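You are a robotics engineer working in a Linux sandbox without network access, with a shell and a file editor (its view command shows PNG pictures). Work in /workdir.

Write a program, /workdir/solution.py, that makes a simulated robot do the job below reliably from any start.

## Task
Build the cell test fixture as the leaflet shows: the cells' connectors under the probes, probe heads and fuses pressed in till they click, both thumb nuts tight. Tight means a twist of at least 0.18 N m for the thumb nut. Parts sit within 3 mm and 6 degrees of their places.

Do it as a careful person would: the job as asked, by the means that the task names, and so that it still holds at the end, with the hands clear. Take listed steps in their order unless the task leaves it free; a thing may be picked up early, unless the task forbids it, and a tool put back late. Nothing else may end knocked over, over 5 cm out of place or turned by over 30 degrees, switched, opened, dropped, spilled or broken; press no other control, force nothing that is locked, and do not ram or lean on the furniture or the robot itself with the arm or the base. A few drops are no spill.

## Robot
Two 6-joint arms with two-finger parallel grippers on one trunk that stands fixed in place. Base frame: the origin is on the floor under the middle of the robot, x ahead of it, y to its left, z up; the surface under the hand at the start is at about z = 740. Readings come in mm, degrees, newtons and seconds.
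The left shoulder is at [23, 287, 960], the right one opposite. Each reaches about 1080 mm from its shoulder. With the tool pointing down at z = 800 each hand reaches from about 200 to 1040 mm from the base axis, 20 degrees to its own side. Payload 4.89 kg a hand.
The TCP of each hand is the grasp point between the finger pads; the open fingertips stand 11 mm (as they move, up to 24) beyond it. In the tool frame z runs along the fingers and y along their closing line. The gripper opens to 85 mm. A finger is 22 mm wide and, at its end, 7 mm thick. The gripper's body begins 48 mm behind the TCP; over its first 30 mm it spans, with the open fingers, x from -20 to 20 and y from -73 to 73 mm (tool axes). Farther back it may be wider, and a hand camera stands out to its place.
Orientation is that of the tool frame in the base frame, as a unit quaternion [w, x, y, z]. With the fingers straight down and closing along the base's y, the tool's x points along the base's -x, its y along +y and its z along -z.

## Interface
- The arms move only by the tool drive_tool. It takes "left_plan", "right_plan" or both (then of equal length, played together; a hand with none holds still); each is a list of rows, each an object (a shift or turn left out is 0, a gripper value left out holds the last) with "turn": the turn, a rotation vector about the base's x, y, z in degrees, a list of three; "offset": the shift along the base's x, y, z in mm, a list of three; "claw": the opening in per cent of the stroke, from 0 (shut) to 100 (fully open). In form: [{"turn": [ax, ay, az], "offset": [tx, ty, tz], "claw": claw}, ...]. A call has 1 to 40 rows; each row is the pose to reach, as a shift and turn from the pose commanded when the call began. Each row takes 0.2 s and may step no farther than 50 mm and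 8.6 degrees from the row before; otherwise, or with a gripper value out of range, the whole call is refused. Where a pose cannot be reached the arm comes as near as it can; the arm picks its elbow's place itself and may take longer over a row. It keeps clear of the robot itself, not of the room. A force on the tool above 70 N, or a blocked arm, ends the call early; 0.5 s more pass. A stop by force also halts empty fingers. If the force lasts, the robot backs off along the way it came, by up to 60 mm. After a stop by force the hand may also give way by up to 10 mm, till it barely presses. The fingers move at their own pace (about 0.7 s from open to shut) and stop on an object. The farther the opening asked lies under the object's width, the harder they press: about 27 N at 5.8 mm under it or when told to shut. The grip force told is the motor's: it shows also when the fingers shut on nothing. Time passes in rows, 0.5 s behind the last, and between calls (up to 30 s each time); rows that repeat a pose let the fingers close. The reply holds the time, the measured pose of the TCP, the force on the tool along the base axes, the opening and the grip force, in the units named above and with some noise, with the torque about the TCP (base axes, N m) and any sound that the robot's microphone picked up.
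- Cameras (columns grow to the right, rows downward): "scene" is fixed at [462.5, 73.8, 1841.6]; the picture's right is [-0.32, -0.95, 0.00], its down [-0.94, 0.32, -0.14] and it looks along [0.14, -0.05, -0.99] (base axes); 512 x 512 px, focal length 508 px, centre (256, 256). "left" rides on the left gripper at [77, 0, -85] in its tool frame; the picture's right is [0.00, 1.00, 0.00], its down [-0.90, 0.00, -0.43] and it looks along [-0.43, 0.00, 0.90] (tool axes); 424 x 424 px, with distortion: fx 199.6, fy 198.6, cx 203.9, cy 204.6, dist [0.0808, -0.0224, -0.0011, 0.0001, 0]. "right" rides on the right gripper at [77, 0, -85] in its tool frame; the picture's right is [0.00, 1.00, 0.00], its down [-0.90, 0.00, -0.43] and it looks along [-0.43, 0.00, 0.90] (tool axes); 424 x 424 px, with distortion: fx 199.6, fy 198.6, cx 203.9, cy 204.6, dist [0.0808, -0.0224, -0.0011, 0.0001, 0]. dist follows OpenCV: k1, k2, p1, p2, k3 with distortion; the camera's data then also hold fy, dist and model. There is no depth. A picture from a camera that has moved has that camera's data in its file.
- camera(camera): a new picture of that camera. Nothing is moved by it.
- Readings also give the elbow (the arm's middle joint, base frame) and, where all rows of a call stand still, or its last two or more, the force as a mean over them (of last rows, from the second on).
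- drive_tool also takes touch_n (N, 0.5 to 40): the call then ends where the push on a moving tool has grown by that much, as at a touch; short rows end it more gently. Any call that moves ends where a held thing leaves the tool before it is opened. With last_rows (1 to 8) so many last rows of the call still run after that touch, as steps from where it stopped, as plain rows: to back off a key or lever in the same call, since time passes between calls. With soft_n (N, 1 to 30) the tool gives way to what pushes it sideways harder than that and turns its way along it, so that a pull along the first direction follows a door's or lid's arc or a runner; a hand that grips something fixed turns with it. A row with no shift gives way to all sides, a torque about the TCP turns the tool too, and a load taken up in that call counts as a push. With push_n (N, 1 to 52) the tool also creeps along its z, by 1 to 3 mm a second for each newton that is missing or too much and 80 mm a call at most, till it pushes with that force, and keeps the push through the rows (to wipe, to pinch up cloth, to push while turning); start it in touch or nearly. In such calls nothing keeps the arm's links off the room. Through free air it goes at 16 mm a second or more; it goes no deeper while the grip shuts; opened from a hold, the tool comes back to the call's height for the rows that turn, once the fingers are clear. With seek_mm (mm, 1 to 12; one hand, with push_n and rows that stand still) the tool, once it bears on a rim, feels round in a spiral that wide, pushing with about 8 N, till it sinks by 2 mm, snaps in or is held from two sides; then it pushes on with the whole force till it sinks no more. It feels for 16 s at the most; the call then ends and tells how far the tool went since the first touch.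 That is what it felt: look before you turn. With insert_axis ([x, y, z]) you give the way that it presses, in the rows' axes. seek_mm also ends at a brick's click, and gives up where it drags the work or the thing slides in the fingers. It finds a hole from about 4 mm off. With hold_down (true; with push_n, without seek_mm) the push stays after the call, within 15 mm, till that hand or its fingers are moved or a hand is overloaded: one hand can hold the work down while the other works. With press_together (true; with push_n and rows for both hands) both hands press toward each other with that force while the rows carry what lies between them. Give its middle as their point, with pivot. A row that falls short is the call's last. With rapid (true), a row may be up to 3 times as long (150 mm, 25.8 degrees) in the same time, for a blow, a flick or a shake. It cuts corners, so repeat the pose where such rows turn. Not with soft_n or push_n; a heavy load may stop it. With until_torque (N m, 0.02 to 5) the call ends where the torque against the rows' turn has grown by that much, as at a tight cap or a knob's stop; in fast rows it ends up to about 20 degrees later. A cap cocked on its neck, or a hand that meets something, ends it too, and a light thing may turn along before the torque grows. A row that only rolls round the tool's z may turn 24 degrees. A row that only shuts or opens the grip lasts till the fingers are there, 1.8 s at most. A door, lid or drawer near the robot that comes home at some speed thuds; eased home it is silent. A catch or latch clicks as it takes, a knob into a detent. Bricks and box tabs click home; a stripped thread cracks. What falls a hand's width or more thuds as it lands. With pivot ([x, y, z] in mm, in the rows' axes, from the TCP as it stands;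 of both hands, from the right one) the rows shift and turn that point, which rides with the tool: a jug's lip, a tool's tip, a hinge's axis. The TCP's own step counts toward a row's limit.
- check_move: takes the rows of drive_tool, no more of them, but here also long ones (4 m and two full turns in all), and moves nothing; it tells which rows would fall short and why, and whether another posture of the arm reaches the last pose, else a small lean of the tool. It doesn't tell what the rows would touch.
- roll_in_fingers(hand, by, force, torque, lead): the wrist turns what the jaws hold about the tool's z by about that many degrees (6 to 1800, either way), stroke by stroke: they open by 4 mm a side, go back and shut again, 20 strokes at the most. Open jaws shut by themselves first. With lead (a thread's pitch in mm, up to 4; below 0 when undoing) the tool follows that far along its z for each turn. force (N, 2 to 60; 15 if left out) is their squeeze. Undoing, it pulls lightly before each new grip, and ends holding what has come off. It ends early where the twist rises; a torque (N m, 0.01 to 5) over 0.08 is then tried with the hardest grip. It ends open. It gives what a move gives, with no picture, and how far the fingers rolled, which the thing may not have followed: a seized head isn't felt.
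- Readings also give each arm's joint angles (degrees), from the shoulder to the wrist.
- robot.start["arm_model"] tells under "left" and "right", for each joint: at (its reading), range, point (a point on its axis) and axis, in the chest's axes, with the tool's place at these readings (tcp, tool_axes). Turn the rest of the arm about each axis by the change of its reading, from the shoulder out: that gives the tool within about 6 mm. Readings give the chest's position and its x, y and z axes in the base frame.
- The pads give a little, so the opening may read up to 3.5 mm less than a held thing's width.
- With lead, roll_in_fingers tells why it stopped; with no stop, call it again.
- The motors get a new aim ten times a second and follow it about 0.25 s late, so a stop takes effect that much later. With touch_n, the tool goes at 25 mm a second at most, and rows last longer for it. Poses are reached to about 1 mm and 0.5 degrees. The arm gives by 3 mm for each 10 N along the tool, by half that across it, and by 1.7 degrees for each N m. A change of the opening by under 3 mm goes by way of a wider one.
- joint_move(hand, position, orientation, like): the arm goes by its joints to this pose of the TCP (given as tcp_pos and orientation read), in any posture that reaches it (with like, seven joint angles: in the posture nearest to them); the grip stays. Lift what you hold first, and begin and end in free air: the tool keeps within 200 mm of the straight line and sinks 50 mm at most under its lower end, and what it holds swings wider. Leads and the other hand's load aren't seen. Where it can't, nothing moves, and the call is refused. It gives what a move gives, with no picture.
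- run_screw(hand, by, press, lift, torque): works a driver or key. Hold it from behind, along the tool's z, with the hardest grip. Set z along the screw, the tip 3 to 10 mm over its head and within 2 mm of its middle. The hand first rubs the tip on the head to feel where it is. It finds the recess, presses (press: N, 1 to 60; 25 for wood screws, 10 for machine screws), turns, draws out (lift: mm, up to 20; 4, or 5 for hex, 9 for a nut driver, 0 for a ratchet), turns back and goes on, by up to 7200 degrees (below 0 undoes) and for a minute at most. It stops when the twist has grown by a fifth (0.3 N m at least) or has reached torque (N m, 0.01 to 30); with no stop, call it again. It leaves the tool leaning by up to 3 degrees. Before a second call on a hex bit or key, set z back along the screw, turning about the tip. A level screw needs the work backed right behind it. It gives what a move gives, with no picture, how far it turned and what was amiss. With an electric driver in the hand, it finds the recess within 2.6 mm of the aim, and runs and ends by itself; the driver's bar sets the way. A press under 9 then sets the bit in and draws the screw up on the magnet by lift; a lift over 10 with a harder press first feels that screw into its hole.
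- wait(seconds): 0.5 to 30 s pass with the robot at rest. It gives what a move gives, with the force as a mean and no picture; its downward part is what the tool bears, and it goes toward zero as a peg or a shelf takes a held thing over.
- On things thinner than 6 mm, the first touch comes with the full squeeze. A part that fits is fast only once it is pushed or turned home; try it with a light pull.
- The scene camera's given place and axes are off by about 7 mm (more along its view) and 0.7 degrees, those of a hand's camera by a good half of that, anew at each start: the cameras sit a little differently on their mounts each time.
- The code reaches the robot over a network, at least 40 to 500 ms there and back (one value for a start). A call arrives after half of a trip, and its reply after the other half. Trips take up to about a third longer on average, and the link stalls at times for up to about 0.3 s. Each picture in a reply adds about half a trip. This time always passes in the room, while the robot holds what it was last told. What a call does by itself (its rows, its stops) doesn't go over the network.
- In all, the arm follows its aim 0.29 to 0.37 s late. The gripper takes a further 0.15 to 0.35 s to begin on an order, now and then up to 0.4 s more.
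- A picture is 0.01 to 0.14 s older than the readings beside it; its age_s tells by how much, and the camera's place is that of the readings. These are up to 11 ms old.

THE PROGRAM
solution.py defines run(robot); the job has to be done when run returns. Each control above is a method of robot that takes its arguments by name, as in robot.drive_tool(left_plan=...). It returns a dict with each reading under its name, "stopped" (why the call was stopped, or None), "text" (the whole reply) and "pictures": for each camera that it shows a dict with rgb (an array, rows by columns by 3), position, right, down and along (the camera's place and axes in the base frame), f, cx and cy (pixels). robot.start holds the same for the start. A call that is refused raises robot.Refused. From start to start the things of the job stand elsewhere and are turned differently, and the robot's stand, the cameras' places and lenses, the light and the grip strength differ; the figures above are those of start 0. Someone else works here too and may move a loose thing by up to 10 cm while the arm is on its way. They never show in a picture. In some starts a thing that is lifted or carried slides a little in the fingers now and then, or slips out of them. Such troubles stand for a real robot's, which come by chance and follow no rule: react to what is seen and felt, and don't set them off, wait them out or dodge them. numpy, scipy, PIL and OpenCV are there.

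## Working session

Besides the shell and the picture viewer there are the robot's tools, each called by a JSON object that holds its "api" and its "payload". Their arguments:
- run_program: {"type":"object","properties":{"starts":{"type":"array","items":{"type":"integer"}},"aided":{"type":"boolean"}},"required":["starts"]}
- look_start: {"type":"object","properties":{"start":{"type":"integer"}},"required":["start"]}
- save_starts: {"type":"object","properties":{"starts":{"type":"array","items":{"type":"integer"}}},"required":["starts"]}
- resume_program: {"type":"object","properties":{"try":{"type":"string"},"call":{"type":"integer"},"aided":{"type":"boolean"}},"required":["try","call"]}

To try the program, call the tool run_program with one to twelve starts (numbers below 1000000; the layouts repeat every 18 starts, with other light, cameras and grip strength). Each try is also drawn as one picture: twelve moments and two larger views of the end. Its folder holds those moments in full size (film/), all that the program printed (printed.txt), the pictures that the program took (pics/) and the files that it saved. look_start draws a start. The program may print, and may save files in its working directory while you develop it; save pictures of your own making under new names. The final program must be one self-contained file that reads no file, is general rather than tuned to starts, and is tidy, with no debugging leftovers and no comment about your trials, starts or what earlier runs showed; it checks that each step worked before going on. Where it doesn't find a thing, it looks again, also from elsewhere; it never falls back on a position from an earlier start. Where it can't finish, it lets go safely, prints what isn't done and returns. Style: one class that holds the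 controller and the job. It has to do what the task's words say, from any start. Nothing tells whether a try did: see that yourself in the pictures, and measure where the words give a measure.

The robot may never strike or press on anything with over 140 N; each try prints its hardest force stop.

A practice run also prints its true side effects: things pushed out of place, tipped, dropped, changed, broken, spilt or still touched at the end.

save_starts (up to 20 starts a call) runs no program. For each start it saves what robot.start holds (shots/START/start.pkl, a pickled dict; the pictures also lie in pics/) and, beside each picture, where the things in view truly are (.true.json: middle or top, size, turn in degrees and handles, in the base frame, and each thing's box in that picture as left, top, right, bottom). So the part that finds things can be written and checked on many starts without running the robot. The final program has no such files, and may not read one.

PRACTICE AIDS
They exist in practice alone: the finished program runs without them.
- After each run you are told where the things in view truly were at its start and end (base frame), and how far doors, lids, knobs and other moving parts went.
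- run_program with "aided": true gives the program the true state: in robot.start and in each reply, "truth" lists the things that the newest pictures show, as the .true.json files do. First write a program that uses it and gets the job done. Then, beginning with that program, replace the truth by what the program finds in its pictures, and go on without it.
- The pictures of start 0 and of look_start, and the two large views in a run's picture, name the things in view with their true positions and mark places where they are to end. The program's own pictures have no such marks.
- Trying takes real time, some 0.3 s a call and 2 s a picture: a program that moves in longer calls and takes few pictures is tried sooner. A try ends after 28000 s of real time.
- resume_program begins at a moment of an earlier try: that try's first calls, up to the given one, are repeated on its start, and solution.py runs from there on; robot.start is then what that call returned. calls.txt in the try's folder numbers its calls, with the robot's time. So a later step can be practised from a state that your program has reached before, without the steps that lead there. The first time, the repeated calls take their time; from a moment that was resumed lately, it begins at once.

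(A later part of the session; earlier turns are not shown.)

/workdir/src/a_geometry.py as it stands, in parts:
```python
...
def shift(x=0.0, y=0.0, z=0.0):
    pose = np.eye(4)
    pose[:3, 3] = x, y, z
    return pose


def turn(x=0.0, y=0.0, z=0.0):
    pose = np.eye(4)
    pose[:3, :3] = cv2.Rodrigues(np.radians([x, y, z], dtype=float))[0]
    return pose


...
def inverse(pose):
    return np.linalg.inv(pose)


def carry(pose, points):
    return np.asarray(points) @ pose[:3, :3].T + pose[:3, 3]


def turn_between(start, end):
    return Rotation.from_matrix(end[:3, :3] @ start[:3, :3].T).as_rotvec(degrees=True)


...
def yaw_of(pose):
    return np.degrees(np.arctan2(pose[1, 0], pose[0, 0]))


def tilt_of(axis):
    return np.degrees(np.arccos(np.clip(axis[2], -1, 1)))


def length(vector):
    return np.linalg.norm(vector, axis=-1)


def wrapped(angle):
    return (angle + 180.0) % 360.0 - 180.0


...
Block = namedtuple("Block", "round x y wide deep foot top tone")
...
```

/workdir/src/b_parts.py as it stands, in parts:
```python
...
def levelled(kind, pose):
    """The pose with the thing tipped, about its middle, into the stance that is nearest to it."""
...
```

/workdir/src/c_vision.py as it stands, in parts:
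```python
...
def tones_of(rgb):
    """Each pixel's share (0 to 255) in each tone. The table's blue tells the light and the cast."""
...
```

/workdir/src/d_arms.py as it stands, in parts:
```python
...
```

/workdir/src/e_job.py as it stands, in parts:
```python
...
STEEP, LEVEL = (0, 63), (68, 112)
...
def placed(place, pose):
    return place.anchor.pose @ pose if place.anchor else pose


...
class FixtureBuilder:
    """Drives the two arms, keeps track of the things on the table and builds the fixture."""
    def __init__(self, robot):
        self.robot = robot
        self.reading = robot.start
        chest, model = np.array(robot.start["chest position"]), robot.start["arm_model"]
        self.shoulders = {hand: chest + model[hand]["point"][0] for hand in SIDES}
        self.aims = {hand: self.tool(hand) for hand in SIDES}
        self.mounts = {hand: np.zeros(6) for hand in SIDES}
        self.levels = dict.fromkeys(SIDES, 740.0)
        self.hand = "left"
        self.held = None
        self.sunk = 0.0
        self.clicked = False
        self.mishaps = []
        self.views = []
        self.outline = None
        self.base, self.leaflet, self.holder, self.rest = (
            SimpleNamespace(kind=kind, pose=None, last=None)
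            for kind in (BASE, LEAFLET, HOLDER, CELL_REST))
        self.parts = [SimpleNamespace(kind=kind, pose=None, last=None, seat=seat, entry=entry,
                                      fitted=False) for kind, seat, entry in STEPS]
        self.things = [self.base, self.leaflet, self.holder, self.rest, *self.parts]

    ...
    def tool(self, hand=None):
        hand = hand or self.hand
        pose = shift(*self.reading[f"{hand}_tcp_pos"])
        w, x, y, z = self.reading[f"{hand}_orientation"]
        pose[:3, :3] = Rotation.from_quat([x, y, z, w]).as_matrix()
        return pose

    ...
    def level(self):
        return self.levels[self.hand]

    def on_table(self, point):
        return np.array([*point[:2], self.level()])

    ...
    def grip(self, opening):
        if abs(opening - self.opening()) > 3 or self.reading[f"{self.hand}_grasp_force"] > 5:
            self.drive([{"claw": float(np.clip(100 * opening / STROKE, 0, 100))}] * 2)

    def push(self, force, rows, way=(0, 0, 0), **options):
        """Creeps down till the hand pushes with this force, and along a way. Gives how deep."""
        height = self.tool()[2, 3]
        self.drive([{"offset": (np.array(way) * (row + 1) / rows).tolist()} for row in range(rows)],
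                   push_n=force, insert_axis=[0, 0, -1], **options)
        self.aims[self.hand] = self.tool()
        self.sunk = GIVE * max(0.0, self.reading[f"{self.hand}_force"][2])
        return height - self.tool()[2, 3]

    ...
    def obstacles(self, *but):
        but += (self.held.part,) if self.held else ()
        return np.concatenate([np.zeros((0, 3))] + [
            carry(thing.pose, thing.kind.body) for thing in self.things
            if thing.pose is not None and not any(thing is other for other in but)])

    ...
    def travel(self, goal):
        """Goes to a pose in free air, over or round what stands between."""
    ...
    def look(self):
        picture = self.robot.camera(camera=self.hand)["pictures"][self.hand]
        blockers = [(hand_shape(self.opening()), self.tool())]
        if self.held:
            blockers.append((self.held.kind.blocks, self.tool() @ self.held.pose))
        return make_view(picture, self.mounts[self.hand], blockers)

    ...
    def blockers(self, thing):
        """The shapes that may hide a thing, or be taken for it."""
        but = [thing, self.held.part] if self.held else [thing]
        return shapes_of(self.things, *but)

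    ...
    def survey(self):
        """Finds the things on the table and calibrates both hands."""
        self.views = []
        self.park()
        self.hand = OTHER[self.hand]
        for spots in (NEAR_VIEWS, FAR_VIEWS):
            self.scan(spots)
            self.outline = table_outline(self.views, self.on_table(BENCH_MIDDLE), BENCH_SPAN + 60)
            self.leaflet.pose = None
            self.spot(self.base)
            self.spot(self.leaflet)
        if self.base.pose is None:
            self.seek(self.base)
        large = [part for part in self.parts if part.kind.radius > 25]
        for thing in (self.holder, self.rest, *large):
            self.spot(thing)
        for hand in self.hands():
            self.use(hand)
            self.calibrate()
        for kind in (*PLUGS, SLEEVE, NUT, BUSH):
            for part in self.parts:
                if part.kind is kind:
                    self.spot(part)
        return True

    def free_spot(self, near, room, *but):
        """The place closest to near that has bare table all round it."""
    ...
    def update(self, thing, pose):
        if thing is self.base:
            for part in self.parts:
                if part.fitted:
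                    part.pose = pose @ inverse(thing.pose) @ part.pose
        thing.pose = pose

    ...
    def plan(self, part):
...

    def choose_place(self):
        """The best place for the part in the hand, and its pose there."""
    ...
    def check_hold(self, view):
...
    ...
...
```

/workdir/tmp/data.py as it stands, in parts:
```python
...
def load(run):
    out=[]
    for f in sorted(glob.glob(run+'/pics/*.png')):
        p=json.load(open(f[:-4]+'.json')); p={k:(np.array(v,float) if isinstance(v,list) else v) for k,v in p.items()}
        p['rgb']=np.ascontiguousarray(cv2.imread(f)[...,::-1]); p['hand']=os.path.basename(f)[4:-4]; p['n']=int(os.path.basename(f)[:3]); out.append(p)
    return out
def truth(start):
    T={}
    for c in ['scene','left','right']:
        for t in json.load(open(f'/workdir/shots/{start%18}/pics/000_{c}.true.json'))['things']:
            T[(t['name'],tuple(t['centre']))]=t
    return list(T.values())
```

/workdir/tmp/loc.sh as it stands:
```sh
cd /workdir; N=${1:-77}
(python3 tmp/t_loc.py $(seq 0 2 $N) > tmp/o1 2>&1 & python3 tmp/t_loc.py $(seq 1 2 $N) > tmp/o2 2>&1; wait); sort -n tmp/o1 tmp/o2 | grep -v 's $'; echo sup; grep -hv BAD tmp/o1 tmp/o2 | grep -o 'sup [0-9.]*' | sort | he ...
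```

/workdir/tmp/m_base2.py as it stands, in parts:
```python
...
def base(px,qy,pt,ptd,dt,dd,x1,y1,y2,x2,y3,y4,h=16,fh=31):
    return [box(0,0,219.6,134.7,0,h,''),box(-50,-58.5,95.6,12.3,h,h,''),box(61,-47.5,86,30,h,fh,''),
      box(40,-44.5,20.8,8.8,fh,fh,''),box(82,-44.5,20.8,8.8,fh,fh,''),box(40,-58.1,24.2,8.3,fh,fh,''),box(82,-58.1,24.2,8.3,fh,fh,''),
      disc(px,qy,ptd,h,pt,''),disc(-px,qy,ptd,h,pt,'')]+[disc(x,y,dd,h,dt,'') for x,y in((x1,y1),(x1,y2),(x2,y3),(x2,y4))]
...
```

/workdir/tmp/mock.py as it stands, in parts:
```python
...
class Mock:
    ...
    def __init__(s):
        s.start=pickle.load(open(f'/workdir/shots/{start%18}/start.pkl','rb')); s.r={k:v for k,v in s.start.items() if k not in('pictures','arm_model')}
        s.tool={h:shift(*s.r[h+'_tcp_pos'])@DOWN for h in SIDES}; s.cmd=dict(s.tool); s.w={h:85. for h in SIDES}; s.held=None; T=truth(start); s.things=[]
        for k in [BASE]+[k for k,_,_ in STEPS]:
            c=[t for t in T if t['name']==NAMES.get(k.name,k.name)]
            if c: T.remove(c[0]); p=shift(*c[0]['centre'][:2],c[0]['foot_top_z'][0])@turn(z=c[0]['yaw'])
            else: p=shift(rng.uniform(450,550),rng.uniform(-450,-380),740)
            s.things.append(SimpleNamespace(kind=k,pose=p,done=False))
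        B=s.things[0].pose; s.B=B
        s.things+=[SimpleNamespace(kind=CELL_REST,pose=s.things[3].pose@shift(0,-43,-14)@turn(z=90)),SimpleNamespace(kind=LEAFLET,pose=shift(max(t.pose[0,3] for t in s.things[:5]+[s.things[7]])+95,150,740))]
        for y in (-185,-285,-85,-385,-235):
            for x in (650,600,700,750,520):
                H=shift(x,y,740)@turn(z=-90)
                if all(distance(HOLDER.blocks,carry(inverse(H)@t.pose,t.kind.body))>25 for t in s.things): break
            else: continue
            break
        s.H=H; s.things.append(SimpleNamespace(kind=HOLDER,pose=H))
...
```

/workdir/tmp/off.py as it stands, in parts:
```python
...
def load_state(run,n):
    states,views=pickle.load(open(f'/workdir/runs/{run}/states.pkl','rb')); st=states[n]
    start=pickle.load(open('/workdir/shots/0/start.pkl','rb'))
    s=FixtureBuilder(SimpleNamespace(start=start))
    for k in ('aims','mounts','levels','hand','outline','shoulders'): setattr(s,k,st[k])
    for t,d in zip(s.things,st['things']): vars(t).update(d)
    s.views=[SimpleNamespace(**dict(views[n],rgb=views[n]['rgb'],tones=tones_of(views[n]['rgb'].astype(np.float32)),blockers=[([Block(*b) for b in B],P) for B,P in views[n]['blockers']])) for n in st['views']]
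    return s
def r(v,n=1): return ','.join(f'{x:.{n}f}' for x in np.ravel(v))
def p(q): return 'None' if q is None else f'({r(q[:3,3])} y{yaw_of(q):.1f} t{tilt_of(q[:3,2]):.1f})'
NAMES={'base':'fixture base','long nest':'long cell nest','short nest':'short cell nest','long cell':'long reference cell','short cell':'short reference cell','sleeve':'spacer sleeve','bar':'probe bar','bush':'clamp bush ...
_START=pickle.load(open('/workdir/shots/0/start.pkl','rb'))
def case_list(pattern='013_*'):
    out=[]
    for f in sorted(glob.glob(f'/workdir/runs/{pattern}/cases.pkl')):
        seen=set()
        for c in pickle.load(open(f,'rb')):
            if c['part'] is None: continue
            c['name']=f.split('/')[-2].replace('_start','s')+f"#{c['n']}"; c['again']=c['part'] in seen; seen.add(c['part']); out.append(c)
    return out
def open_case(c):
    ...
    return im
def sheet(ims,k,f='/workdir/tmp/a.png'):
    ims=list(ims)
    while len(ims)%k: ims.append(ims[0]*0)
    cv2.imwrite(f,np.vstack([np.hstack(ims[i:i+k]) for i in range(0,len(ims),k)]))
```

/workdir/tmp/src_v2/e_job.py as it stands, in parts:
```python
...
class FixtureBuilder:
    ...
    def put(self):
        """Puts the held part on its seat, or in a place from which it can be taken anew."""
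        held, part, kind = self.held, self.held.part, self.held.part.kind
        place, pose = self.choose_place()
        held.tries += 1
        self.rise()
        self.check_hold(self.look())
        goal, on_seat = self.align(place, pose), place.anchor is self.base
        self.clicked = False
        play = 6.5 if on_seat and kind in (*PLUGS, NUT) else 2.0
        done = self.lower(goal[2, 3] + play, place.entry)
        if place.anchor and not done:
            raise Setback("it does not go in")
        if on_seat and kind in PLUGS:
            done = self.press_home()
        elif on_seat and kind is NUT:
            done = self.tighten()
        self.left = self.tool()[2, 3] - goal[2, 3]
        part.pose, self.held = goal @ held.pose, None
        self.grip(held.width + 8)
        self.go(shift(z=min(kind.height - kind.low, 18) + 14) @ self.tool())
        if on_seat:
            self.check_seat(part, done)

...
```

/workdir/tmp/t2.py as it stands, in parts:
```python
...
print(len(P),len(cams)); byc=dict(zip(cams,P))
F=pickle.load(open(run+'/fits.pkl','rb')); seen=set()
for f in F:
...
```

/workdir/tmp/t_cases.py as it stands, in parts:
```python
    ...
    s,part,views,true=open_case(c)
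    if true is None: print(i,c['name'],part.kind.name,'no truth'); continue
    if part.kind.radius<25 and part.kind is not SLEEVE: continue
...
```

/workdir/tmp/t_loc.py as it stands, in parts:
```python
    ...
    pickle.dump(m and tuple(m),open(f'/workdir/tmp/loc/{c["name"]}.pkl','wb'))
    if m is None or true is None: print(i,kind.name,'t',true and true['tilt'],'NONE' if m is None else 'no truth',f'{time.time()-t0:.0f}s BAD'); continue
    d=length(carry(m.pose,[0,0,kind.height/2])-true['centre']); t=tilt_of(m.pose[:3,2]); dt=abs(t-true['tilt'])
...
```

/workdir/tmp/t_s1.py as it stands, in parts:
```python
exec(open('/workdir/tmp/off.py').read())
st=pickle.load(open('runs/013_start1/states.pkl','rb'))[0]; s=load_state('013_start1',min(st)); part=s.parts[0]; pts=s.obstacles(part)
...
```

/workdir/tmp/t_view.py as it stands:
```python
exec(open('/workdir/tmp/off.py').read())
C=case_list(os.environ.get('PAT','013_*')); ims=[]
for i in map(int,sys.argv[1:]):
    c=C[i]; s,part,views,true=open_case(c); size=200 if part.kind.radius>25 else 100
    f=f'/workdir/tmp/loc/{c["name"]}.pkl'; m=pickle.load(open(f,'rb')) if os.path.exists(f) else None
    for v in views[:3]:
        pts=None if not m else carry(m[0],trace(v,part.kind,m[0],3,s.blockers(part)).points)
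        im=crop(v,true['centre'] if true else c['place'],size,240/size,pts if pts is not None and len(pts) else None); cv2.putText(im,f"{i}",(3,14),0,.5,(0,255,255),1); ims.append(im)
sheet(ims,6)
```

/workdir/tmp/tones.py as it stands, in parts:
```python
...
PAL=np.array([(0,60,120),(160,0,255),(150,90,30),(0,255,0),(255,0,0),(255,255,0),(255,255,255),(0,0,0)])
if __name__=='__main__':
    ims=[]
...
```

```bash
            tried.append(([disc(0, 0, 200, 0, 1)], shift(*point)))
        raise Setback("it is not to be found")

    # ------------------------------------------------------------ choosing a grasp and a place

    def strain(self, hand, pose, rise, leans):
        """What a tool pose costs the arm; infinite where it cannot take it and rise from it."""
        tilt = tilt_of(-pose[:3, 2])
        outward = leans is LEVEL and pose[1, 2] * SIDES[hand] > 0
        if outward or not leans[0] <= tilt <= leans[1] or abs(pose[2, 1]) > 0.75:
            return np.inf
        arm = self.arm(pose, hand)
        spare = min(arm.spare, self.arm(shift(z=rise) @ pose, hand).spare + 6)
        spin = abs(coordinates(pose, arm.heading)[5] - arm.heading)
        if spare < 0 or spin > 168 - 0.4 * tilt or tilt > 25 and distance(
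                CAMERA_SHAPE[:1], carry(inverse(pose), arm.joints[1:])) < JOINT_RADIUS + 10:
            return np.inf
        mishaps = sum(length((pose - other)[:3, 3]) < 150 and length(turn_between(pose, other)) < 15
                      for other in self.mishaps)
        return min(tilt, abs(90 - tilt) if leans is LEVEL else tilt) + (spin / 60) ** 2 + max(
            0, 30 - spare) / 4 + 40 * mishaps

    def crowding(self, hand, pose, opening, points):
        """What the things round a tool pose cost; infinite where they or the table are in the way."""
        gap = np.inf
        if lowest_of_hand(pose, opening) < self.level() - 1:
            return gap
        for way in (shift(z=3) @ pose, shift(z=25) @ pose, pose @ shift(z=-25)):
            gap = min(gap, self.clearance(way, opening, points, hand, loaded=False))
            if gap < 2:
                return np.inf
        return 60 / gap

    def easiest(self, hand, poses, opening, points, rise, leans, costs=0):
        """The cost and the index of the tool pose that is best to work at."""
        strains = np.array([self.strain(hand, pose, rise, leans) for pose in poses]) + costs
        best = np.inf, 0
        for index in np.argsort(strains):
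            if strains[index] + 2 >= best[0]:
                break
            best = min(best, (strains[index] + self.crowding(hand, poses[index], opening, points),
                              index))
        return best

    def target(self, place, hand, grasp, width, points):
        """The cost and the index of the easiest pose of a place for a part in this grasp."""
        return self.easiest(hand, [placed(place, pose) @ grasp for pose in place.poses], width + 8,
                            points, place.entry + 10, place.leans, place.costs)

    def best_move(self, part, pose, place):
        """The cost of the easiest way to bring a part from a pose to a place, and that way."""
        kind, points, options = part.kind, self.obstacles(part), []
        sources = alike(kind, pose)
        stances = [levelled(kind, source) for source in sources]
        flips = (0, 180) if kind.symmetry == 360 else (0,)
        for grip, flip, angle in product(kind.grips, flips, range(-180, 180, 10)):
            axis = (turn(z=grip.direction + flip - 90) @ turn(y=angle))[:3, 2]
            here = min(tilt_of(source[:3, :3] @ axis) for source in sources)
            there = tilt_of(place.poses[0][:3, :3] @ axis)
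            if here <= STEEP[1] and place.leans[0] <= there <= place.leans[1]:
                least = grip.cost + here + (0 if place.leans is LEVEL else there)
                options.append((least + np.min(place.costs), grip, flip, angle))
        best = np.inf, None
        for least, grip, flip, angle in sorted(options):
            if least + 4 >= best[0]:
                break
            grasps = [grasp_on(kind, grip, flip, angle, [stance, place.poses[0]])
                      for stance in stances]
            tools = [source @ grasp for source, grasp in zip(sources, grasps)]
            for hand, (margin, extra) in product(SIDES, ((14, 0), (7, 15))):
                cost, opening = grip.cost + extra + 2 * (hand != self.hand), grip.width + margin
                if least + extra >= best[0]:
                    continue
                here, index = self.easiest(hand, tools, opening, points, 50, STEEP)
                if cost + here < best[0] and fits_hand(kind, grip, grasps[index]):
                    cost += here + self.target(place, hand, grasps[index], grip.width, points)[0]
                    if cost < best[0]:
                        best = cost, Move(hand, grip, opening, sources[index], grasps[index])
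        return best

    def relays(self, part, stance):
        """The places where a part can rest in this stance, to be taken anew."""
        kind = part.kind
        if kind in PLUGS and stance[2, 2] > 0.9 and self.holder.pose is not None:
            depth = kind.blocks[0].foot
            pockets = [shift(x, 0, HOLDER.height - depth)
                       for x in (HEAD_POCKETS if kind is HEAD else FUSE_POCKETS)]
            for pocket in sorted(pockets, key=lambda pose: abs((self.holder.pose @ pose)[1, 3])):
                yield Place(self.holder, alike(kind, pocket), depth, STEEP)
            return
        for near in RELAYS:
            spot = shift(*self.free_spot(near, kind.radius + 50, part))
            yield Place(None, [spot @ turn(z=yaw) @ rested(kind, stance)
                               for yaw in range(0, 360, 30)], 0, STEEP)

    def advances(self, part, stance):
        """The places that bring a part in this stance nearer to being fitted, its seat first."""
        kind = part.kind
        yield Place(self.base, alike(kind, part.seat), part.entry, (0, 5 if kind is NUT else 25))
        if abs(stance[2, 2]) < 0.5:
            yield from self.relays(part, np.eye(4))
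        elif stance[2, 2] < 0 and not kind.reversible:
            lying = kind.stances[1:-1]
            yield from chain(*zip(*(self.relays(part, other) for other in lying)))
            if not lying:
                middle = shift(*MEETING) @ shift(z=self.level())
                yield Place(None, [middle @ turn(z=MEETING_HEADING + side) @ ON_END @ turn(z=yaw)
                                   for side in (0, 180) for yaw in range(0, 360, 90)], 0, LEVEL)

    def next_cost(self, part, pose):
        """What it costs to bring a part on from this pose."""
        costs = (self.best_move(part, pose, place)[0]
                 for place in islice(self.advances(part, levelled(part.kind, pose)), 3))
        return next((cost for cost in costs if cost < np.inf), np.inf)

    def places(self, part, stance):
        """Where a part in this stance may go next: its seat, or best a place to get on from."""
        yield next(self.advances(part, stance))
        relays = []
        for place in chain(islice(self.advances(part, stance), 1, None), self.relays(part, stance)):
            relays.append(place)
            poses = [placed(place, pose) for pose in place.poses]
            if not part.kind.symmetry and abs(poses[0][2, 2]) > 0.9:
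                poses = poses[:1]
            yield place if place.leans is LEVEL else place._replace(
                costs=np.array([self.next_cost(part, pose) for pose in poses]))
        yield from relays

    def plan(self, part):
        """The move that brings a part to the best place that it can get to, if there is one."""
        moves = (self.best_move(part, part.pose, place)[1]
                 for place in self.places(part, levelled(part.kind, part.pose)))
        return next((move for move in moves if move), None)

    def choose_place(self):
        """The best place for the part in the hand, and its pose there."""
        held, points = self.held, self.obstacles()
        for place in islice(self.places(held.part, held.stance), held.tries >= 3, None):
            cost, index = self.target(place, self.hand, inverse(held.pose), held.width, points)
            if cost < np.inf:
                return place, place.poses[index]
        raise Setback("there is no place for it")

    # ------------------------------------------------------------ taking a part

    def confirm(self, part, limits):
        """Measures a part anew, and makes sure that it is still about where it was."""
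        change = self.sight(part, self.look())
        if change is None:
            self.lose(part, part.pose[:3, 3])
            raise Setback("it is not where it was")
        if any(change > limits):
            raise Setback("it is not quite where it was")

    def take(self, part, move):
        self.use(move.hand)
        part.pose = move.source
        self.travel(self.above(part.pose @ move.grasp, move.opening))
        self.grip(move.opening)
        self.confirm(part, (10, 15))
        self.go(part.pose @ move.grasp @ shift(z=-standoff(part.kind, move.grip, move.grasp)))
        self.confirm(part, (2.5, 6))
        self.close_on(part, move)

    def close_on(self, part, move):
        """Brings the open fingers round a part and shuts them."""
        kind, start, goal = part.kind, self.tool(), part.pose @ move.grasp
        self.move(goal @ shift(z=-1), touch_n=6)
        self.settle(goal, np.array([[0, 0, 20]]), (1.2, 0.8))
        if (inverse(goal) @ self.tool())[2, 3] > -3:
            self.grip(0)
        if not -4.5 < self.opening() - move.grip.width < 2.5:
            self.lose(part, part.pose[:3, 3])
            self.grip(move.opening)
            self.go(start)
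            raise self.mishap(goal, "the fingers did not close on it")
        pose = inverse(move.grasp)
        pose[[0, 2], 3] = (inverse(self.tool()) @ part.pose)[[0, 2], 3]
        self.held = SimpleNamespace(part=part, kind=kind, grip=move.grip, width=self.opening(),
                                    pose=pose, stance=levelled(kind, part.pose), tries=0)

    def check_hold(self, view):
        """Measures how the part now sits between the fingers, in which it may have slid."""
        held, tool = self.held, self.tool()
        views = [SimpleNamespace(**{**vars(view), "blockers": view.blockers[:1]})]
        pitch = min(2, 40 / held.kind.radius)
        best = fit(held.kind, tool @ held.pose, views, [], [1.5, 0.5, 0.5, 0, pitch, 0.5], axes=tool)
        if best.support < CLEAR:
            pad = shift(z=fingertip(held.width) - 6)
            slides = product((-5, 0, 5), (0, 4), (-6, 0, 6))
            other = max((fit(held.kind, tool @ pad @ motion([x, 0, z, 0, angle, 0]) @ inverse(pad)
                             @ held.pose, views, [], [3, 0.5, 2, 0, 5, 0.5], axes=tool)
                         for x, z, angle in slides), key=lambda match: match.support)
            if other.support > max(FAIR, best.support + 0.15):
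                best = other
        if best.support > FAINT:
            held.pose = inverse(tool) @ best.pose

    def hand_over(self, pose):
        """Passes the held part, at this pose, to the other hand, which takes it by its top."""
        held, part, giver = self.held, self.held.part, self.hand
        self.travel(pose @ inverse(held.pose))
        self.check_hold(self.look())
        tips = carry(turn(z=90 - held.grip.direction) @ inverse(held.pose),
                     [0, 0, fingertip(held.width)])
        grip = held.grip._replace(along=tips[0] + (-28 if tips[0] > -12 else 28), low=-2)
        part.pose, self.held, self.hand = self.tool() @ held.pose, None, OTHER[giver]
        grasp = min((grasp_on(part.kind, grip, flip, 0, [np.eye(4)]) for flip in (0, 180)),
                    key=lambda grasp: self.strain(self.hand, part.pose @ grasp, 0, LEVEL))
        try:
            self.travel(part.pose @ grasp @ shift(z=-110))
            self.grip(grip.width + 14)
            self.go(part.pose @ grasp @ shift(z=-35))
            self.close_on(part, Move(self.hand, grip, grip.width + 14, part.pose, grasp))
            self.held.stance, self.held.tries = np.eye(4), 3
        finally:
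            keeper, held = (self.hand, self.held) if self.held else (giver, held)
            self.hand, self.held = OTHER[keeper], None
            self.grip(held.width + 14)
            self.go(self.tool() @ shift(z=-90))
            self.park()
            self.hand, self.held = keeper, held

    def drag(self, part):
        """Slides a part that no hand can take toward the open table, with shut fingers on it."""
        kind, points = part.kind, self.obstacles(part)
        body, middle = carry(part.pose, kind.body), carry(part.pose, kind.middle)
        spot = shift(*middle[:2], body[length((body - middle)[:, :2]) < 12, 2].max() + 6)
        walls = points[points[:, 2] > body[:, 2].min() + 2]
        options = []
        for span, azimuth in product((35, 70), range(0, 360, 30)):
            way = carry(turn(z=azimuth), [span, 0, 0])
            gaps = [distance(kind.blocks, carry(inverse(shift(*share * way) @ part.pose), walls))
                    for share in np.linspace(0, 1, 8)]
            if min(gaps) < min(gaps[0], 3) - 1.5:
                continue
            for hand in SIDES:
                heading = self.arm(spot @ DOWN, hand).heading
                poses = [spot @ turn(z=heading) @ turn(y=-lean) @ turn(z=spin) @ DOWN
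                         @ shift(z=-fingertip(0)) for lean in (0, 15, 30) for spin in (0, 90, -90)]
                ends = [self.easiest(hand, [shift(*way) @ pose], 0, points, 50, STEEP)[0]
                        for pose in poses]
                cost, index = self.easiest(hand, poses, 0, points, 50, STEEP, ends)
                spare = self.arm(shift(*way) @ spot @ DOWN, hand).spare
                cost += span / 10 - 2 * min(gaps[-1], 25) - min(spare, 30) / 2
                options.append((cost, hand, poses[index], way))
        cost, hand, pose, way = min(options, key=lambda option: option[0], default=[np.inf] * 4)
        if cost < np.inf:
            self.use(hand)
            self.travel(self.above(pose, STROKE / 2))
            self.confirm(part, (5, 10))
            self.grip(0)
            self.go(shift(z=6) @ pose)
            self.push(5, 12)
            self.push(6, 20, way)
            self.go(shift(z=25) @ self.tool())
            middle += way
        self.lose(part, middle)
        raise Setback("no hand could take it where it lay")

    # ------------------------------------------------------------ putting a part

    def align(self, place, pose):
        """Brings the held part just over a place. Gives the tool's pose for the part to sit there."""
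        held = self.held

        def goal():
            return placed(place, pose) @ inverse(held.pose)

        def check(limit):
            view = self.look()
            self.check_hold(view)
            change = self.sight(place.anchor, view) if place.anchor else [0]
            if change is None:
                self.locate(place.anchor, place.anchor.pose[:3, 3])
            if change is None or change[0] > limit:
                raise Setback(f"the {place.anchor.kind.name} is not where it was")

        self.travel(self.above(goal()))
        check(10)
        self.go(shift(z=place.entry + 9) @ goal())
        check(2.5)
        self.settle(shift(z=place.entry + 4) @ goal(), carry(held.pose, held.kind.body),
                    (0.55 if place.anchor else 2.0, 2.0))
        return goal()

    def lower(self, goal, entry, play):
        """Lowers the held part till the tool is within play of its goal, feeling for the way in."""
        self.push(5, min(40, int(entry / 1.4) + 9))
        for options in ({}, {"seek_mm": 2}, {}, {"seek_mm": 4}, {}) if entry else ():
            if (self.tool() - goal)[2, 3] > play:
                self.push(9, 8, **options)
        if entry and (self.tool() - goal)[2, 3] > max(play + 2, entry / 3):
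            raise self.mishap(goal, "it does not go in")

    def press_home(self, goal):
        for force in (10, 16, 24, 34):
            self.push(force, 8)
            if self.clicked:
                return True
        return (self.tool() - goal)[2, 3] < 1.5

    def tighten(self, goal):
        self.held = None
        for _ in range(6):
            self.reading = self.robot.roll_in_fingers(
                hand=self.hand, by=1800, torque=NUT_TORQUE, lead=NUT_LEAD)
            self.aims[self.hand], self.sunk = self.tool(), 0.0
            if "torque asked for" in self.reading["text"]:
                return True
        return False

    def release(self, held, goal):
        held.part.pose, self.held = goal @ held.pose, None
        self.grip(held.width + 8)
        self.go(self.tool() @ shift(z=-standoff(held.kind, held.grip, inverse(held.pose)) - 6))

    def height_in_seat(self, part):
        """How far a part that is on its post or in its socket stands over its seat, else None."""
        seat = self.base.pose @ part.seat
        offset = carry(part.pose, part.kind.middle) - carry(seat, part.kind.middle)
        in_line = length(offset[:2]) < 3 and apart(part.kind, seat, part.pose)[1] < 10
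        return offset[2] if in_line and 7 < part.entry > offset[2] else None

    def put(self):
        """Puts the held part on its seat, or in a place from which it can be taken anew."""
        held = self.held
        height = None if held.tries else self.height_in_seat(held.part)
        if height is not None:
            self.fasten(shift(z=-height) @ self.tool())
            return
        place, pose = self.choose_place()
        self.rise()
        self.check_hold(self.look())
        if place.leans is LEVEL:
            self.hand_over(pose)
        elif place.anchor is self.base:
            self.fasten(self.align(place, pose))
        else:
            goal = self.align(place, pose)
            self.lower(goal, place.entry, 2)
            self.release(held, goal)

    def fasten(self, goal):
        """Lowers the held part into its seat, makes it fast there and lets it go."""
        held, part, kind = self.held, self.held.part, self.held.kind
        held.tries, self.clicked = held.tries + 1, False
        self.lower(goal, part.entry, 7 if kind in FASTENED else 2)
        if kind in FASTENED:
            done = self.tighten(goal) if kind is NUT else self.press_home(goal)
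        else:
            done = (self.tool() - goal)[2, 3] < 2.2
        self.release(held, goal)
        if not done or kind not in FASTENED and self.looks_wrong(part):
            self.lose(part, part.pose[:3, 3])
            raise Setback("it may not sit right")
        part.fitted = True

    def looks_wrong(self, part):
        match = self.measure(part, part.pose, self.look(), depth=0.5)
        if match.support < FAINT:
            return part.kind.radius > 25
        return match.support > FAIR and any(apart(part.kind, part.pose, match.pose) > (2.5, 5))

    # ------------------------------------------------------------ the whole job

    def advance(self, part):
        """Brings a part one move nearer to being fitted. Tells if it is fitted."""
        if not self.held:
            if part.pose is None:
                self.seek(part)
            error = apart(part.kind, self.base.pose @ part.seat, part.pose)
            if part.kind not in FASTENED and all(error < (2.5, 5)):
                part.fitted = True
                return True
            move = self.plan(part)
            if move is None:
                self.drag(part)
            self.take(part, move)
        self.put()
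        return part.fitted

    def withdraw(self):
        """Puts down what the hand holds, and takes the hand out of the way."""
        if self.held:
            self.held.tries = 3
            self.put()
        self.park()
        return not self.held

    def persist(self, name, times, step, *arguments):
        """Repeats a step till it tells that it is done, and tells whether it did."""
        self.mishaps = []
        for _ in range(times):
            try:
                if step(*arguments):
                    return True
            except (Setback, self.robot.Refused) as setback:
                print(f"{name}: {setback}")
        return False

    def build(self):
        if self.persist("survey", 3, self.survey):
            for part in self.parts:
                if not self.persist(part.kind.name, 20, self.advance, part):
                    break
        self.persist("withdrawing", 4, self.withdraw)
        missing = [part.kind.name for part in self.parts if not part.fitted]
        print(f"Not fitted: {', '.join(missing)}." if missing else "The fixture is built.")


def run(robot):
    FixtureBuilder(robot).build()
EOF
python3 - <<'EOF'
p='/workdir/src/d_arms.py'; s=open(p).read()
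s=s.replace('''SIDES = {"left": 1, "right": -1}
''','''SIDES, OTHER = {"left": 1, "right": -1}, {"left": "right", "right": "left"}
''')
s+='''

def fits_hand(kind, grip, grasp):
    """Whether nothing of a part but what lies between the fingers comes near the hand."""
    return distance(hand_shape(grip.width + 12), carry(inverse(grasp), kind.body)) > 1


def standoff(kind, grip, grasp):
    """How far the hand must back off from a grasp for its fingertips to be clear of the part."""
    points = carry(inverse(grasp), kind.body)
    return fingertip(grip.width) - points[np.abs(points[:, 0]) < 2 * PAD_HALF, 2].min() + 8
'''
open(p,'w').write(s)
p='/workdir/src/b_parts.py'; s=open(p).read()
s=s.replace('''CAMERA_SHAPE = [''','''def lowest_of_hand(pose, opening):
    return min(carry(pose, hull(block))[:, 2].min() for block in hand_shape(opening))


CAMERA_SHAPE = [''')
s=s.replace("@cache\ndef hand_shape","def hand_shape")
open(p,'w').write(s)
EOF
cd /workdir && python3 build.py && python3 -c "import solution"
```

```text
(no output)
```

```bash
cd /workdir && python3 - <<'EOF'
p='src/e_job.py'; s=open(p).read()
s=s.replace('''    def tighten(self, goal):
        self.held = None
''','''    def tighten(self, goal):
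        self.held.part.pose, self.held = goal @ self.held.pose, None
''')
s=s.replace('''        self.travel(pose @ inverse(held.pose))
        self.check_hold(self.look())
''','''        held.tries += 1
        self.travel(pose @ inverse(held.pose))
        self.check_hold(self.look())
''')
open(p,'w').write(s)
EOF
cat > tmp/debug.py <<'EOF'
import pickle as _pk, traceback as _tb, time as _tm
_print = print
_LOG = open('log.txt', 'w'); _FITS = []
NAMES={'base':'fixture base','long nest':'long cell nest','short nest':'short cell nest','long cell':'long reference cell','short cell':'short reference cell','sleeve':'spacer sleeve','bar':'probe bar','bush':'clamp bush','red fuse':'red fuse plug','yellow fuse':'yellow fuse plug'}
def _log(*a): _print(*a, file=_LOG, flush=True)
def _r(v, n=1): return ','.join(f'{x:.{n}f}' for x in np.ravel(v))
def _p(p): return 'None' if p is None else f'({_r(p[:3,3])} y{yaw_of(p):.1f} t{tilt_of(p[:3,2]):.1f})'
class _Proxy:
    def __init__(s, r): s.r = r; s.start = r.start; s.Refused = r.Refused; s.n = 0; s.truth = []; s.b = None; s.keys = set(r.start)
    def __getattr__(s, name):
        f = getattr(s.r, name)
        def call(**k):
            o = f(**k); s.n += 1; h = s.b.hand
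            if name == 'camera':
                s.truth = o.get('truth', []); return o
            opts = {a: b for a, b in k.items() if 'plan' not in a and a not in('insert_axis','hand')}
            rows = k.get(h + '_plan', [{}])
            extra = [l for l in o['text'].split('\n') if not l.startswith(('clock', 'left_', 'right_', 'chest', 'left joints', 'right joints'))]
            _log(f"  #{s.n} {h[0]} {name[:4]} n{len(rows)}", 'claw%.0f' % rows[-1]['claw'] if 'claw' in rows[-1] else _r(rows[-1].get('offset', [])), opts or '', '->', _r(o[h + '_tcp_pos']), 'F', _r(o[h + '_force']), 'T', _r(o[h + '_wrist_torque'], 2), 'w', o[h + '_width'], o[h + '_grasp_force'], ' | '.join(extra))
            return o
        return call
def _true(kind, pose):
    c = [t for t in _R.truth if t['name'] == NAMES.get(kind.name, kind.name)]
    if not c or pose is None: return ''
    mid = carry(pose, [0, 0, kind.height / 2]); t = min(c, key=lambda t: length(np.array(t['centre']) - mid))
    return f"err {_r(mid - t['centre'])} yaw {wrapped((yaw_of(pose) - t['yaw']) * 360 / kind.symmetry) * kind.symmetry / 360 if kind.symmetry else 0:.1f} tilt {t['tilt']}"
def _plain(blockers): return [([tuple(b) for b in B], P) for B, P in blockers]
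_fit0, _search0, _view0, _rec0 = fit, search, make_view, recognise
_QUIET = [0]
def make_view(*a):
    v = _view0(*a); v.n = _R.n; v.hand = _R.b.hand; v.truth = _R.truth; return v
def recognise(*a):
    _QUIET[0] = 1; t = _tm.process_time(); o = _rec0(*a); _QUIET[0] = 0
    _log(f'    recognise {_tm.process_time() - t:.0f}s', '' if o is None else f'sup {_fit0(a[0], o, a[1], a[2], [0] * 6, (1.5,)).support:.2f}'); return o
def fit(kind, pose, views, blockers, spread, *a, **k):
    m = _fit0(kind, pose, views, blockers, spread, *a, **k)
    if _QUIET[0] or spread[0] == 3: return m
    tool = _R.b.tool(); held = _R.b.held and _R.b.held.part.kind is kind and not blockers
    d = (m.pose - pose)[:3, 3]
    _log(f"    {'HOLD' if held else 'fit'} {kind.name} v{[v.n for v in views]} {_p(m.pose)} sup {m.support:.2f} d {_r(d @ tool[:3, :3])} rot {_r(turn_between(pose, m.pose) @ tool[:3, :3])}", _true(kind, m.pose))
    _FITS.append(dict(kind=kind.name, start=pose, out=m.pose, sup=m.support, held=bool(held), tool=tool, spread=spread, truth=_R.truth, blockers=_plain(blockers), views=[dict(n=v.n, hand=v.hand, mount=v.mount.copy(), blockers=_plain(v.blockers)) for v in views]))
    return m
def search(kind, stance, views, blockers, middle, span, *a, **k):
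    sc, pose = _search0(kind, stance, views, blockers, middle, span, *a, **k)
    _log(f"    search {kind.name} span {span} {sc:.2f} {_p(pose)}"); return sc, pose
def _wrap(name, before=None, after=None):
    f = getattr(FixtureBuilder, name)
    def g(s, *a, **k):
        if before:
            t = before(s, *a)
            if t: _log(t)
        s._t = _tm.process_time(); s._h = s.held and s.held.pose; o = f(s, *a, **k)
        if after:
            t = after(s, o, *a)
            if t: _log(t)
        return o
    setattr(FixtureBuilder, name, g)
_RESUME = None
_STATES, _VIEWS, _CASES = {}, {}, []
def _pack(v): return dict(vars(v), tones=None, mount=v.mount.copy(), blockers=_plain(v.blockers))
def _things(s): return [{k: v for k, v in vars(t).items() if k != 'kind'} for t in s.things]
def _save(s, p):
    s._cur = [t is p for t in s.things].index(True)
    if s.held: return None
    for v in s.views:
        if v.n not in _VIEWS: _VIEWS[v.n] = _pack(v)
    _STATES[_R.n] = dict(n=_R.n, aims=dict(s.aims), mounts=s.mounts, levels=s.levels, hand=s.hand, outline=s.outline, shoulders=s.shoulders, things=_things(s), views=[v.n for v in s.views])
    return f'== {p.kind.name} at #{_R.n} t={s.reading["clock"]} cpu {_tm.process_time():.0f}'
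def _load(s):
    states, views = _pk.load(open(f'/workdir/runs/{_RESUME[0]}/states.pkl', 'rb')); st = states[_RESUME[1]]; _R.n = st['n']
    for k in ('aims', 'mounts', 'levels', 'hand', 'outline', 'shoulders'): setattr(s, k, st[k])
    for t, d in zip(s.things, st['things']): vars(t).update(d)
    s.views = [SimpleNamespace(**dict(views[n], tones=tones_of(views[n]['rgb']), blockers=[([Block(*b) for b in B], P) for B, P in views[n]['blockers']])) for n in st['views']]
    FixtureBuilder.survey = lambda s: True
    adv = FixtureBuilder.advance; FixtureBuilder.advance = lambda s, p: p.fitted or adv(s, p)
_wrap('advance', _save)
_wrap('plan', None, lambda s, m, p: f'  PLAN {m.hand} {tuple(round(g, 1) for g in m.grip[:5])} open {m.opening - m.grip.width:.0f} lean {tilt_of(-m.grasp[:3,2]):.0f}/{tilt_of(-(m.source @ m.grasp)[:3,2]):.0f} from {_p(m.source)} {_tm.process_time() - s._t:.0f}s' if m else '  PLAN none')
_wrap('choose_place', None, lambda s, o: f'  PLACE {o[0].anchor.kind.name if o[0].anchor else "table"} {_p(o[1])} {_tm.process_time() - s._t:.0f}s')
_wrap('locate', None, lambda s, o, t, *a: f'  LOCATE {o} {_p(t.pose)} {_true(t.kind, t.pose)}')
_wrap('calibrate', None, lambda s, o: f'  CAL {s.hand} level {s.level():.2f} mount {_r(s.mounts[s.hand], 2)}')
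_wrap('release', lambda s, h, g: f'  LEFT {(s.tool() - g)[2, 3]:.1f}')
_wrap('check_hold', None, lambda s, o, v: length((s.held.pose - s._h)[:3, 3]) > 3 and f'  SLID {_r((s.held.pose - s._h)[:3, 3])} {_r(turn_between(s._h, s.held.pose))}')
_wrap('hand_over', lambda s, p: '  HANDOVER'); _wrap('drag', lambda s, p: '  DRAG')
_lr0 = FixtureBuilder.look_round
def _lr(s, place, stations):
    views = _lr0(s, place, stations)
    _CASES.append(dict(n=_R.n, place=place, part=getattr(s, '_cur', None), level=s.level(), outline=s.outline, truth=[v.truth for v in views], things=_things(s), views=[_pack(v) for v in views]))
    return views
FixtureBuilder.look_round = _lr
_run0 = run
def run(robot):
    global _R
    _R = _Proxy(robot); init = FixtureBuilder.__init__
    def keep(s, r):
        _R.b = s
        if _RESUME and 'arm_model' not in r.start: r.start = dict(r.start, arm_model={h: {'point': [[0, 0, 0]]} for h in SIDES})
        init(s, r)
        if _RESUME: _load(s)
    FixtureBuilder.__init__ = keep
    t = _tm.process_time()
    def say(text):
        _log('!!', text)
        if text[0].isupper(): _print(text)
    globals()['print'] = say
    try: _run0(_R)
    except Exception: _log(_tb.format_exc()); _print(_tb.format_exc()[-150:])
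    _log(f'END calls {_R.n} cpu {_tm.process_time() - t:.0f}')
    _pk.dump(_FITS, open('fits.pkl', 'wb')); _pk.dump((_STATES, _VIEWS), open('states.pkl', 'wb')); _pk.dump(_CASES, open('cases.pkl', 'wb'))
EOF
cat > tmp/t_plan.py <<'EOF'
"""Planner on the true layouts: follows relays symbolically."""
exec(open('/workdir/tmp/off.py').read())
import time
sys.path.insert(0,'/workdir/tmp'); from data import truth
def chain_of(b,part,limit=5):
    out=[]
    for _ in range(limit):
        t0=time.time(); m=b.plan(part)
        if m is None: out.append('DRAG'); break
        b.hand=m.hand; b.held=SimpleNamespace(part=part,kind=part.kind,grip=m.grip,width=m.grip.width,pose=inverse(m.grasp),stance=levelled(part.kind,m.source),tries=0)
        try: place,pose=b.choose_place()
        except Setback: out.append('NOPLACE'); b.held=None; break
        b.held=None; dt=time.time()-t0
        tag='seat' if place.anchor is b.base else 'pocket' if place.anchor else 'HAND' if place.leans is LEVEL else f'table{tilt_of(pose[:3,2]):.0f}'
        g=m.grip
        out.append(f"{m.hand[0]}{tilt_of(-(m.source@m.grasp)[:3,2]):.0f}"+(f'[a{g.along:.0f} c{g.cost:.0f}]' if g.cost else '')+('n' if m.opening-g.width<10 else '')+'>'+tag+(f'({dt:.0f}s)' if dt>4 else ''))
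        if tag=='seat': break
        part.pose=placed(place,pose) if tag!='HAND' else shift(*b.free_spot((560,0),100,part))
    else: out.append('LOOP')
    return ' '.join(out)
def flat_views(b):
    b.free_spot=lambda near,room,*but: min((np.array([near[0]+dx,near[1]+dy,740.]) for dx in range(-150,151,15) for dy in range(-200,201,20)),key=lambda q,pts=b.obstacles(*but)[::3]: length(q[:2]-near[:2])+20*max(0,room-length((pts-q)[:,:2]).min()))
if __name__=='__main__' and sys.argv[0].endswith('t_plan.py'):
  for s in map(int,sys.argv[1:]):
    st=pickle.load(open(f'/workdir/shots/{s}/start.pkl','rb')); b=FixtureBuilder(SimpleNamespace(start=st)); T=truth(s); t0=time.time(); flat_views(b)
    for th in b.things:
        c=[t for t in T if t['name']==NAMES.get(th.kind.name,th.kind.name)]
        if c: T.remove(c[0]); th.pose=shift(*c[0]['centre'][:2],c[0]['foot_top_z'][0])@turn(z=c[0]['yaw'])
    out=[]
    for q in b.parts:
        if q.pose is None: out.append('?'); continue
        o=chain_of(b,q)
        if o not in('l0>seat','r0>seat'): out.append(q.kind.name[:2]+q.kind.name.split()[-1][:2]+': '+o.replace('>seat',''))
        q.pose=b.base.pose@q.seat
    print(s,f'{time.time()-t0:.0f}s',' | '.join(out),flush=True)
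EOF
(python3 tmp/t_plan.py 0 1 2 3 4 5 6 7 8 > tmp/o1 2>&1 & python3 tmp/t_plan.py 9 10 11 12 13 14 15 16 17 > tmp/o2 2>&1; wait); cat tmp/o1 tmp/o2
```

```text
0 3s bubu: r20 | bubu: r10 | thnu: r0>table0 l0
1 22s lone: DRAG | loce: l0>table0(5s) l0 | shce: l0>table0(9s) l0 | thnu: r10>table0 r0 | refu: r10
2 13s shne: l10 | loce: l0>table0(5s) r0 | shce: l0>table0(5s) l0 | thnu: r0>table0 l0
3 4s bubu: r10
4 4s thnu: r0>table0 l0
5 7s shce: l0>table0 l0 | slsl: r10>table0 l0 | baba: l10[a0 c15] | prhe: l10 | yefu: l10[a0 c5]
6 3s 
7 4s refu: r0[a0 c5]
8 3s bubu: r10
9 4s slsl: l10 | bubu: l10 | thnu: r0>table0 l0 | refu: r10
10 6s baba: l0[a-60 c20] | prhe: r20 | prhe: r0>table0 l0 | bubu: r10 | bubu: l10
11 3s 
12 3s bubu: r10
13 5s bubu: r10 | thnu: r0>table0 l0
14 7s baba: l20[a-60 c20] | prhe: r30[a0 c5]>table0 l0 | bubu: l10 | yefu: r20
15 3s 
16 4s baba: l0[a-30 c10] | thnu: r0>table0 l0 | yefu: r10
17 4s 
```

```bash
cd /workdir && cat > tmp/t_loc.py <<'EOF'
exec(open('/workdir/tmp/off.py').read())
import time
src=open('/workdir/tmp/t_plan.py').read(); exec(src[src.index('def chain_of'):src.index('def flat_views')]); exec(src[src.index('def flat_views'):src.index("if __name__")])
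pat=os.environ.get('PAT','013_*'); C=case_list(pat); ids=[int(a) for a in sys.argv[1:]] or range(len(C)); os.makedirs('/workdir/tmp/loc',exist_ok=True)
for i in ids:
    if i>=len(C): break
    c=C[i]; s,part,views,true=open_case(c); kind=part.kind; t0=time.time(); f=f'/workdir/tmp/loc/{c["name"]}.pkl'; known=s.blockers(part); place=s.on_table(c['place'])
    if os.environ.get('PLAN'): pose=pickle.load(open(f,'rb'))
    else:
        pose=recognise(kind,views,known,place,170,[search(kind,np.eye(4),views,known,place,170,s.outline)[1],s.base.pose@part.seat]); pickle.dump(pose,open(f,'wb'))
    if pose is None or true is None: print(i,kind.name,'t',true and true['tilt'],'NONE' if pose is None else 'no truth',f'{time.time()-t0:.0f}s BAD'); continue
    m=fit(kind,pose,views,known,[0]*6,(1.5,))
    d=length(carry(pose,[0,0,kind.height/2])-true['centre']); t=tilt_of(pose[:3,2]); dt=abs(t-true['tilt'])
    if kind.reversible: dt=min(dt,abs(180-t-true['tilt']))
    dy=wrapped((yaw_of(pose)-true['yaw'])*360/kind.symmetry)*kind.symmetry/360 if kind.symmetry and not 45<t<135 else 0
    bad='BAD' if d>2.6 or dt>4 or abs(dy)>5 else ''
    if os.environ.get('PLAN'):
        flat_views(s); part.pose=pose; low=carry(pose,kind.body)[:,2].min()-s.level()
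        print(i,kind.name,f't{t:.0f} low{low:.0f}',chain_of(s,part),bad,flush=True)
    else: print(i,kind.name,'t',true['tilt'],f'| sup {m.support:.2f} n {m.count} d {d:.1f} t{t:.0f} dy {dy:.0f} | {time.time()-t0:.0f}s',bad,flush=True)
EOF
sed -i 's/pts=None if not m else carry(m\[0\],trace(v,part.kind,m\[0\],3/pts=None if m is None else carry(m,trace(v,part.kind,m,3/' tmp/t_view.py; timeout 570 bash tmp/loc.sh
```

```text
13 red fuse t 9 | sup 0.82 n 106 d 2.5 t0 dy -1 | 24s BAD
25 bush t 180 NONE 9s BAD
27 thumb nut t 130 NONE 9s BAD
38 bush t 160 | sup 0.96 n 110 d 110.9 t180 dy 0 | 7s BAD
70 probe head t 180 | sup 0.84 n 148 d 0.7 t176 dy -0 | 19s BAD
sup
0.64 0.66 0.70 0.71 0.71 0.74 0.75 0.75 0.76 0.76 0.76 0.77 time
20s 21s 21s 22s 22s 24s 24s 26s 29s 33s 34s 40s 
```

```bash
cd /workdir && (PLAN=1 python3 tmp/t_loc.py $(seq 0 2 77) > tmp/p1 2>&1 & PLAN=1 python3 tmp/t_loc.py $(seq 1 2 77) > tmp/p2 2>&1; wait); sort -n tmp/p1 tmp/p2 | grep -vE "t0 low-?[0-9]* [lr]0>seat $" ; python3 tmp/t_view.py 13 25 27 38
```

```text
0 long nest t0 low0 DRAG 
1 short nest t176 low18 l4[a-23 c8]>HAND l0>seat 
2 long cell t22 low4 l24[a27 c9]n>table0 l0>seat 
3 short cell t17 low19 l17[a-12 c4]>seat 
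6 bar t0 low-0 l0[a0 c15]>seat 
7 probe head t71 low18 l62>seat 
8 probe head t90 low19 r30>pocket r0>seat 
9 bush t180 low18 l10n>seat 
10 bush t180 low0 r0>seat 
13 red fuse t0 low5 r30[a0 c5]>pocket r0>seat BAD
14 yellow fuse t90 low-0 r40[a0 c5]>pocket r0>seat 
16 short nest t14 low19 l14>seat 
17 long cell t179 low4 DRAG 
18 short cell t42 low19 DRAG 
21 bar t180 low-0 l0>HAND l0>seat 
22 probe head t90 low0 DRAG 
23 probe head t3 low27 l37[a0 c5]>pocket l0>seat 
24 bush t180 low1 l0>seat 
25 bush t 180 NONE 0s BAD
26 thumb nut t180 low2 l0>table180(37s) l60>table90(9s) l60>table0 l0>seat 
27 thumb nut t 130 NONE 0s BAD
28 red fuse t180 low17 r60>table90(7s) r50>pocket r0>seat 
29 yellow fuse t90 low-0 r0[a0 c5]>table90(6s) r50[a0 c5]>pocket r0>seat 
30 long nest t0 low18 l0[a0 c10]>seat 
31 short nest t10 low19 l0[a0 c10]>seat 
32 sleeve t0 low1 l30>table0 l0>seat 
34 bar t0 low-0 l0[a0 c15]>seat 
35 probe head t90 low1 DRAG 
36 probe head t90 low27 DRAG 
37 bush t180 low0 r0>seat 
38 bush t180 low18 l0>seat BAD
42 yellow fuse t180 low1 r50[a0 c5]>table90(20s) r40[a0 c5]>pocket r0>seat 
43 long nest t10 low18 r10>seat 
44 short nest t9 low19 r9[a23 c8]>seat 
45 long cell t4 low29 l4>seat 
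46 short cell t180 low5 l0[a12 c4]n>HAND l0>seat 
48 sleeve t90 low0 r60>table0 r0>seat 
50 probe head t90 low18 DRAG 
51 probe head t90 low33 r40[a0 c5]>pocket r0>seat 
52 bush t180 low32 r0>seat 
53 bush t180 low0 r0>seat 
57 yellow fuse t90 low18 DRAG 
58 long nest t13 low-0 l3>seat 
59 short nest t38 low0 l18>seat 
61 short cell t20 low-1 l20>seat 
62 sleeve t90 low17 r50>table0 r0>seat 
63 long nest t22 low0 l22>seat 
64 short nest t17 low1 l17[a0 c10]>seat 
65 long cell t0 low2 l50[a-27 c9]>table0 l0>seat 
66 short cell t18 low0 l18[a12 c4]>seat 
69 bar t180 low-0 l0>HAND l0>seat 
70 probe head t176 low-1 r57[a0 c5]>table90(21s) r40[a0 c5]>pocket r0>seat BAD
71 probe head t90 low0 DRAG 
72 bush t180 low0 r0>seat 
73 bush t180 low0 r60>table180 l0>seat 
76 red fuse t180 low0 l50n>table90(11s) l40>pocket l0>seat 
77 yellow fuse t90 low0 l60[a0 c5]>pocket l0>seat 
```

View /workdir/tmp/a.png

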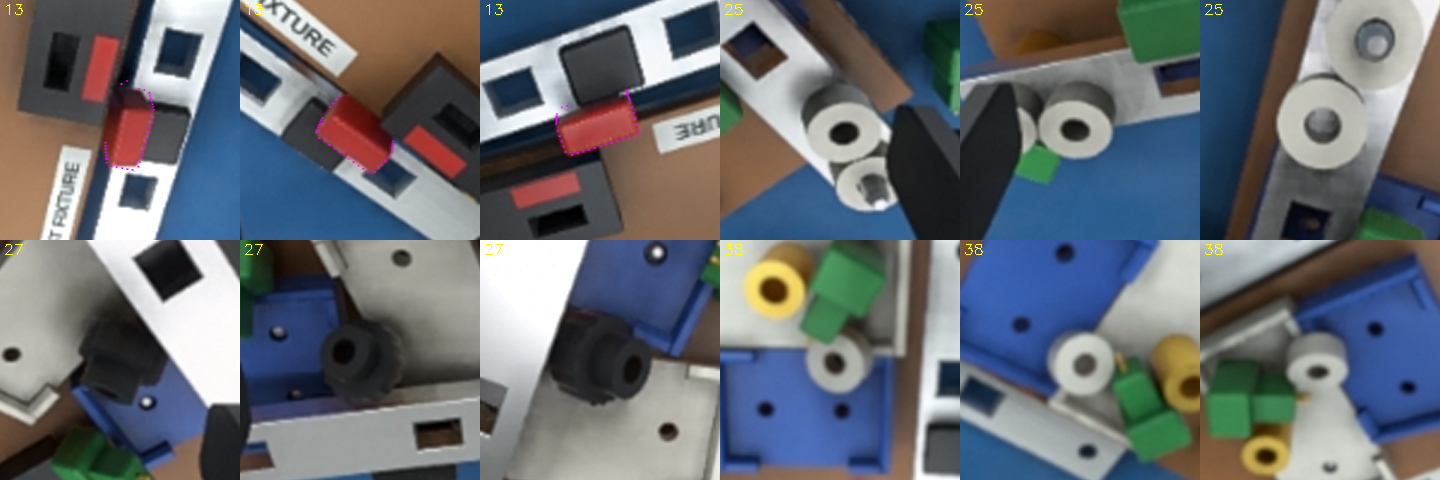

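```bash
cd /workdir && python3 tmp/t_view.py 17 18 22 35 36 50 57 71
```

```text
(no output)
```

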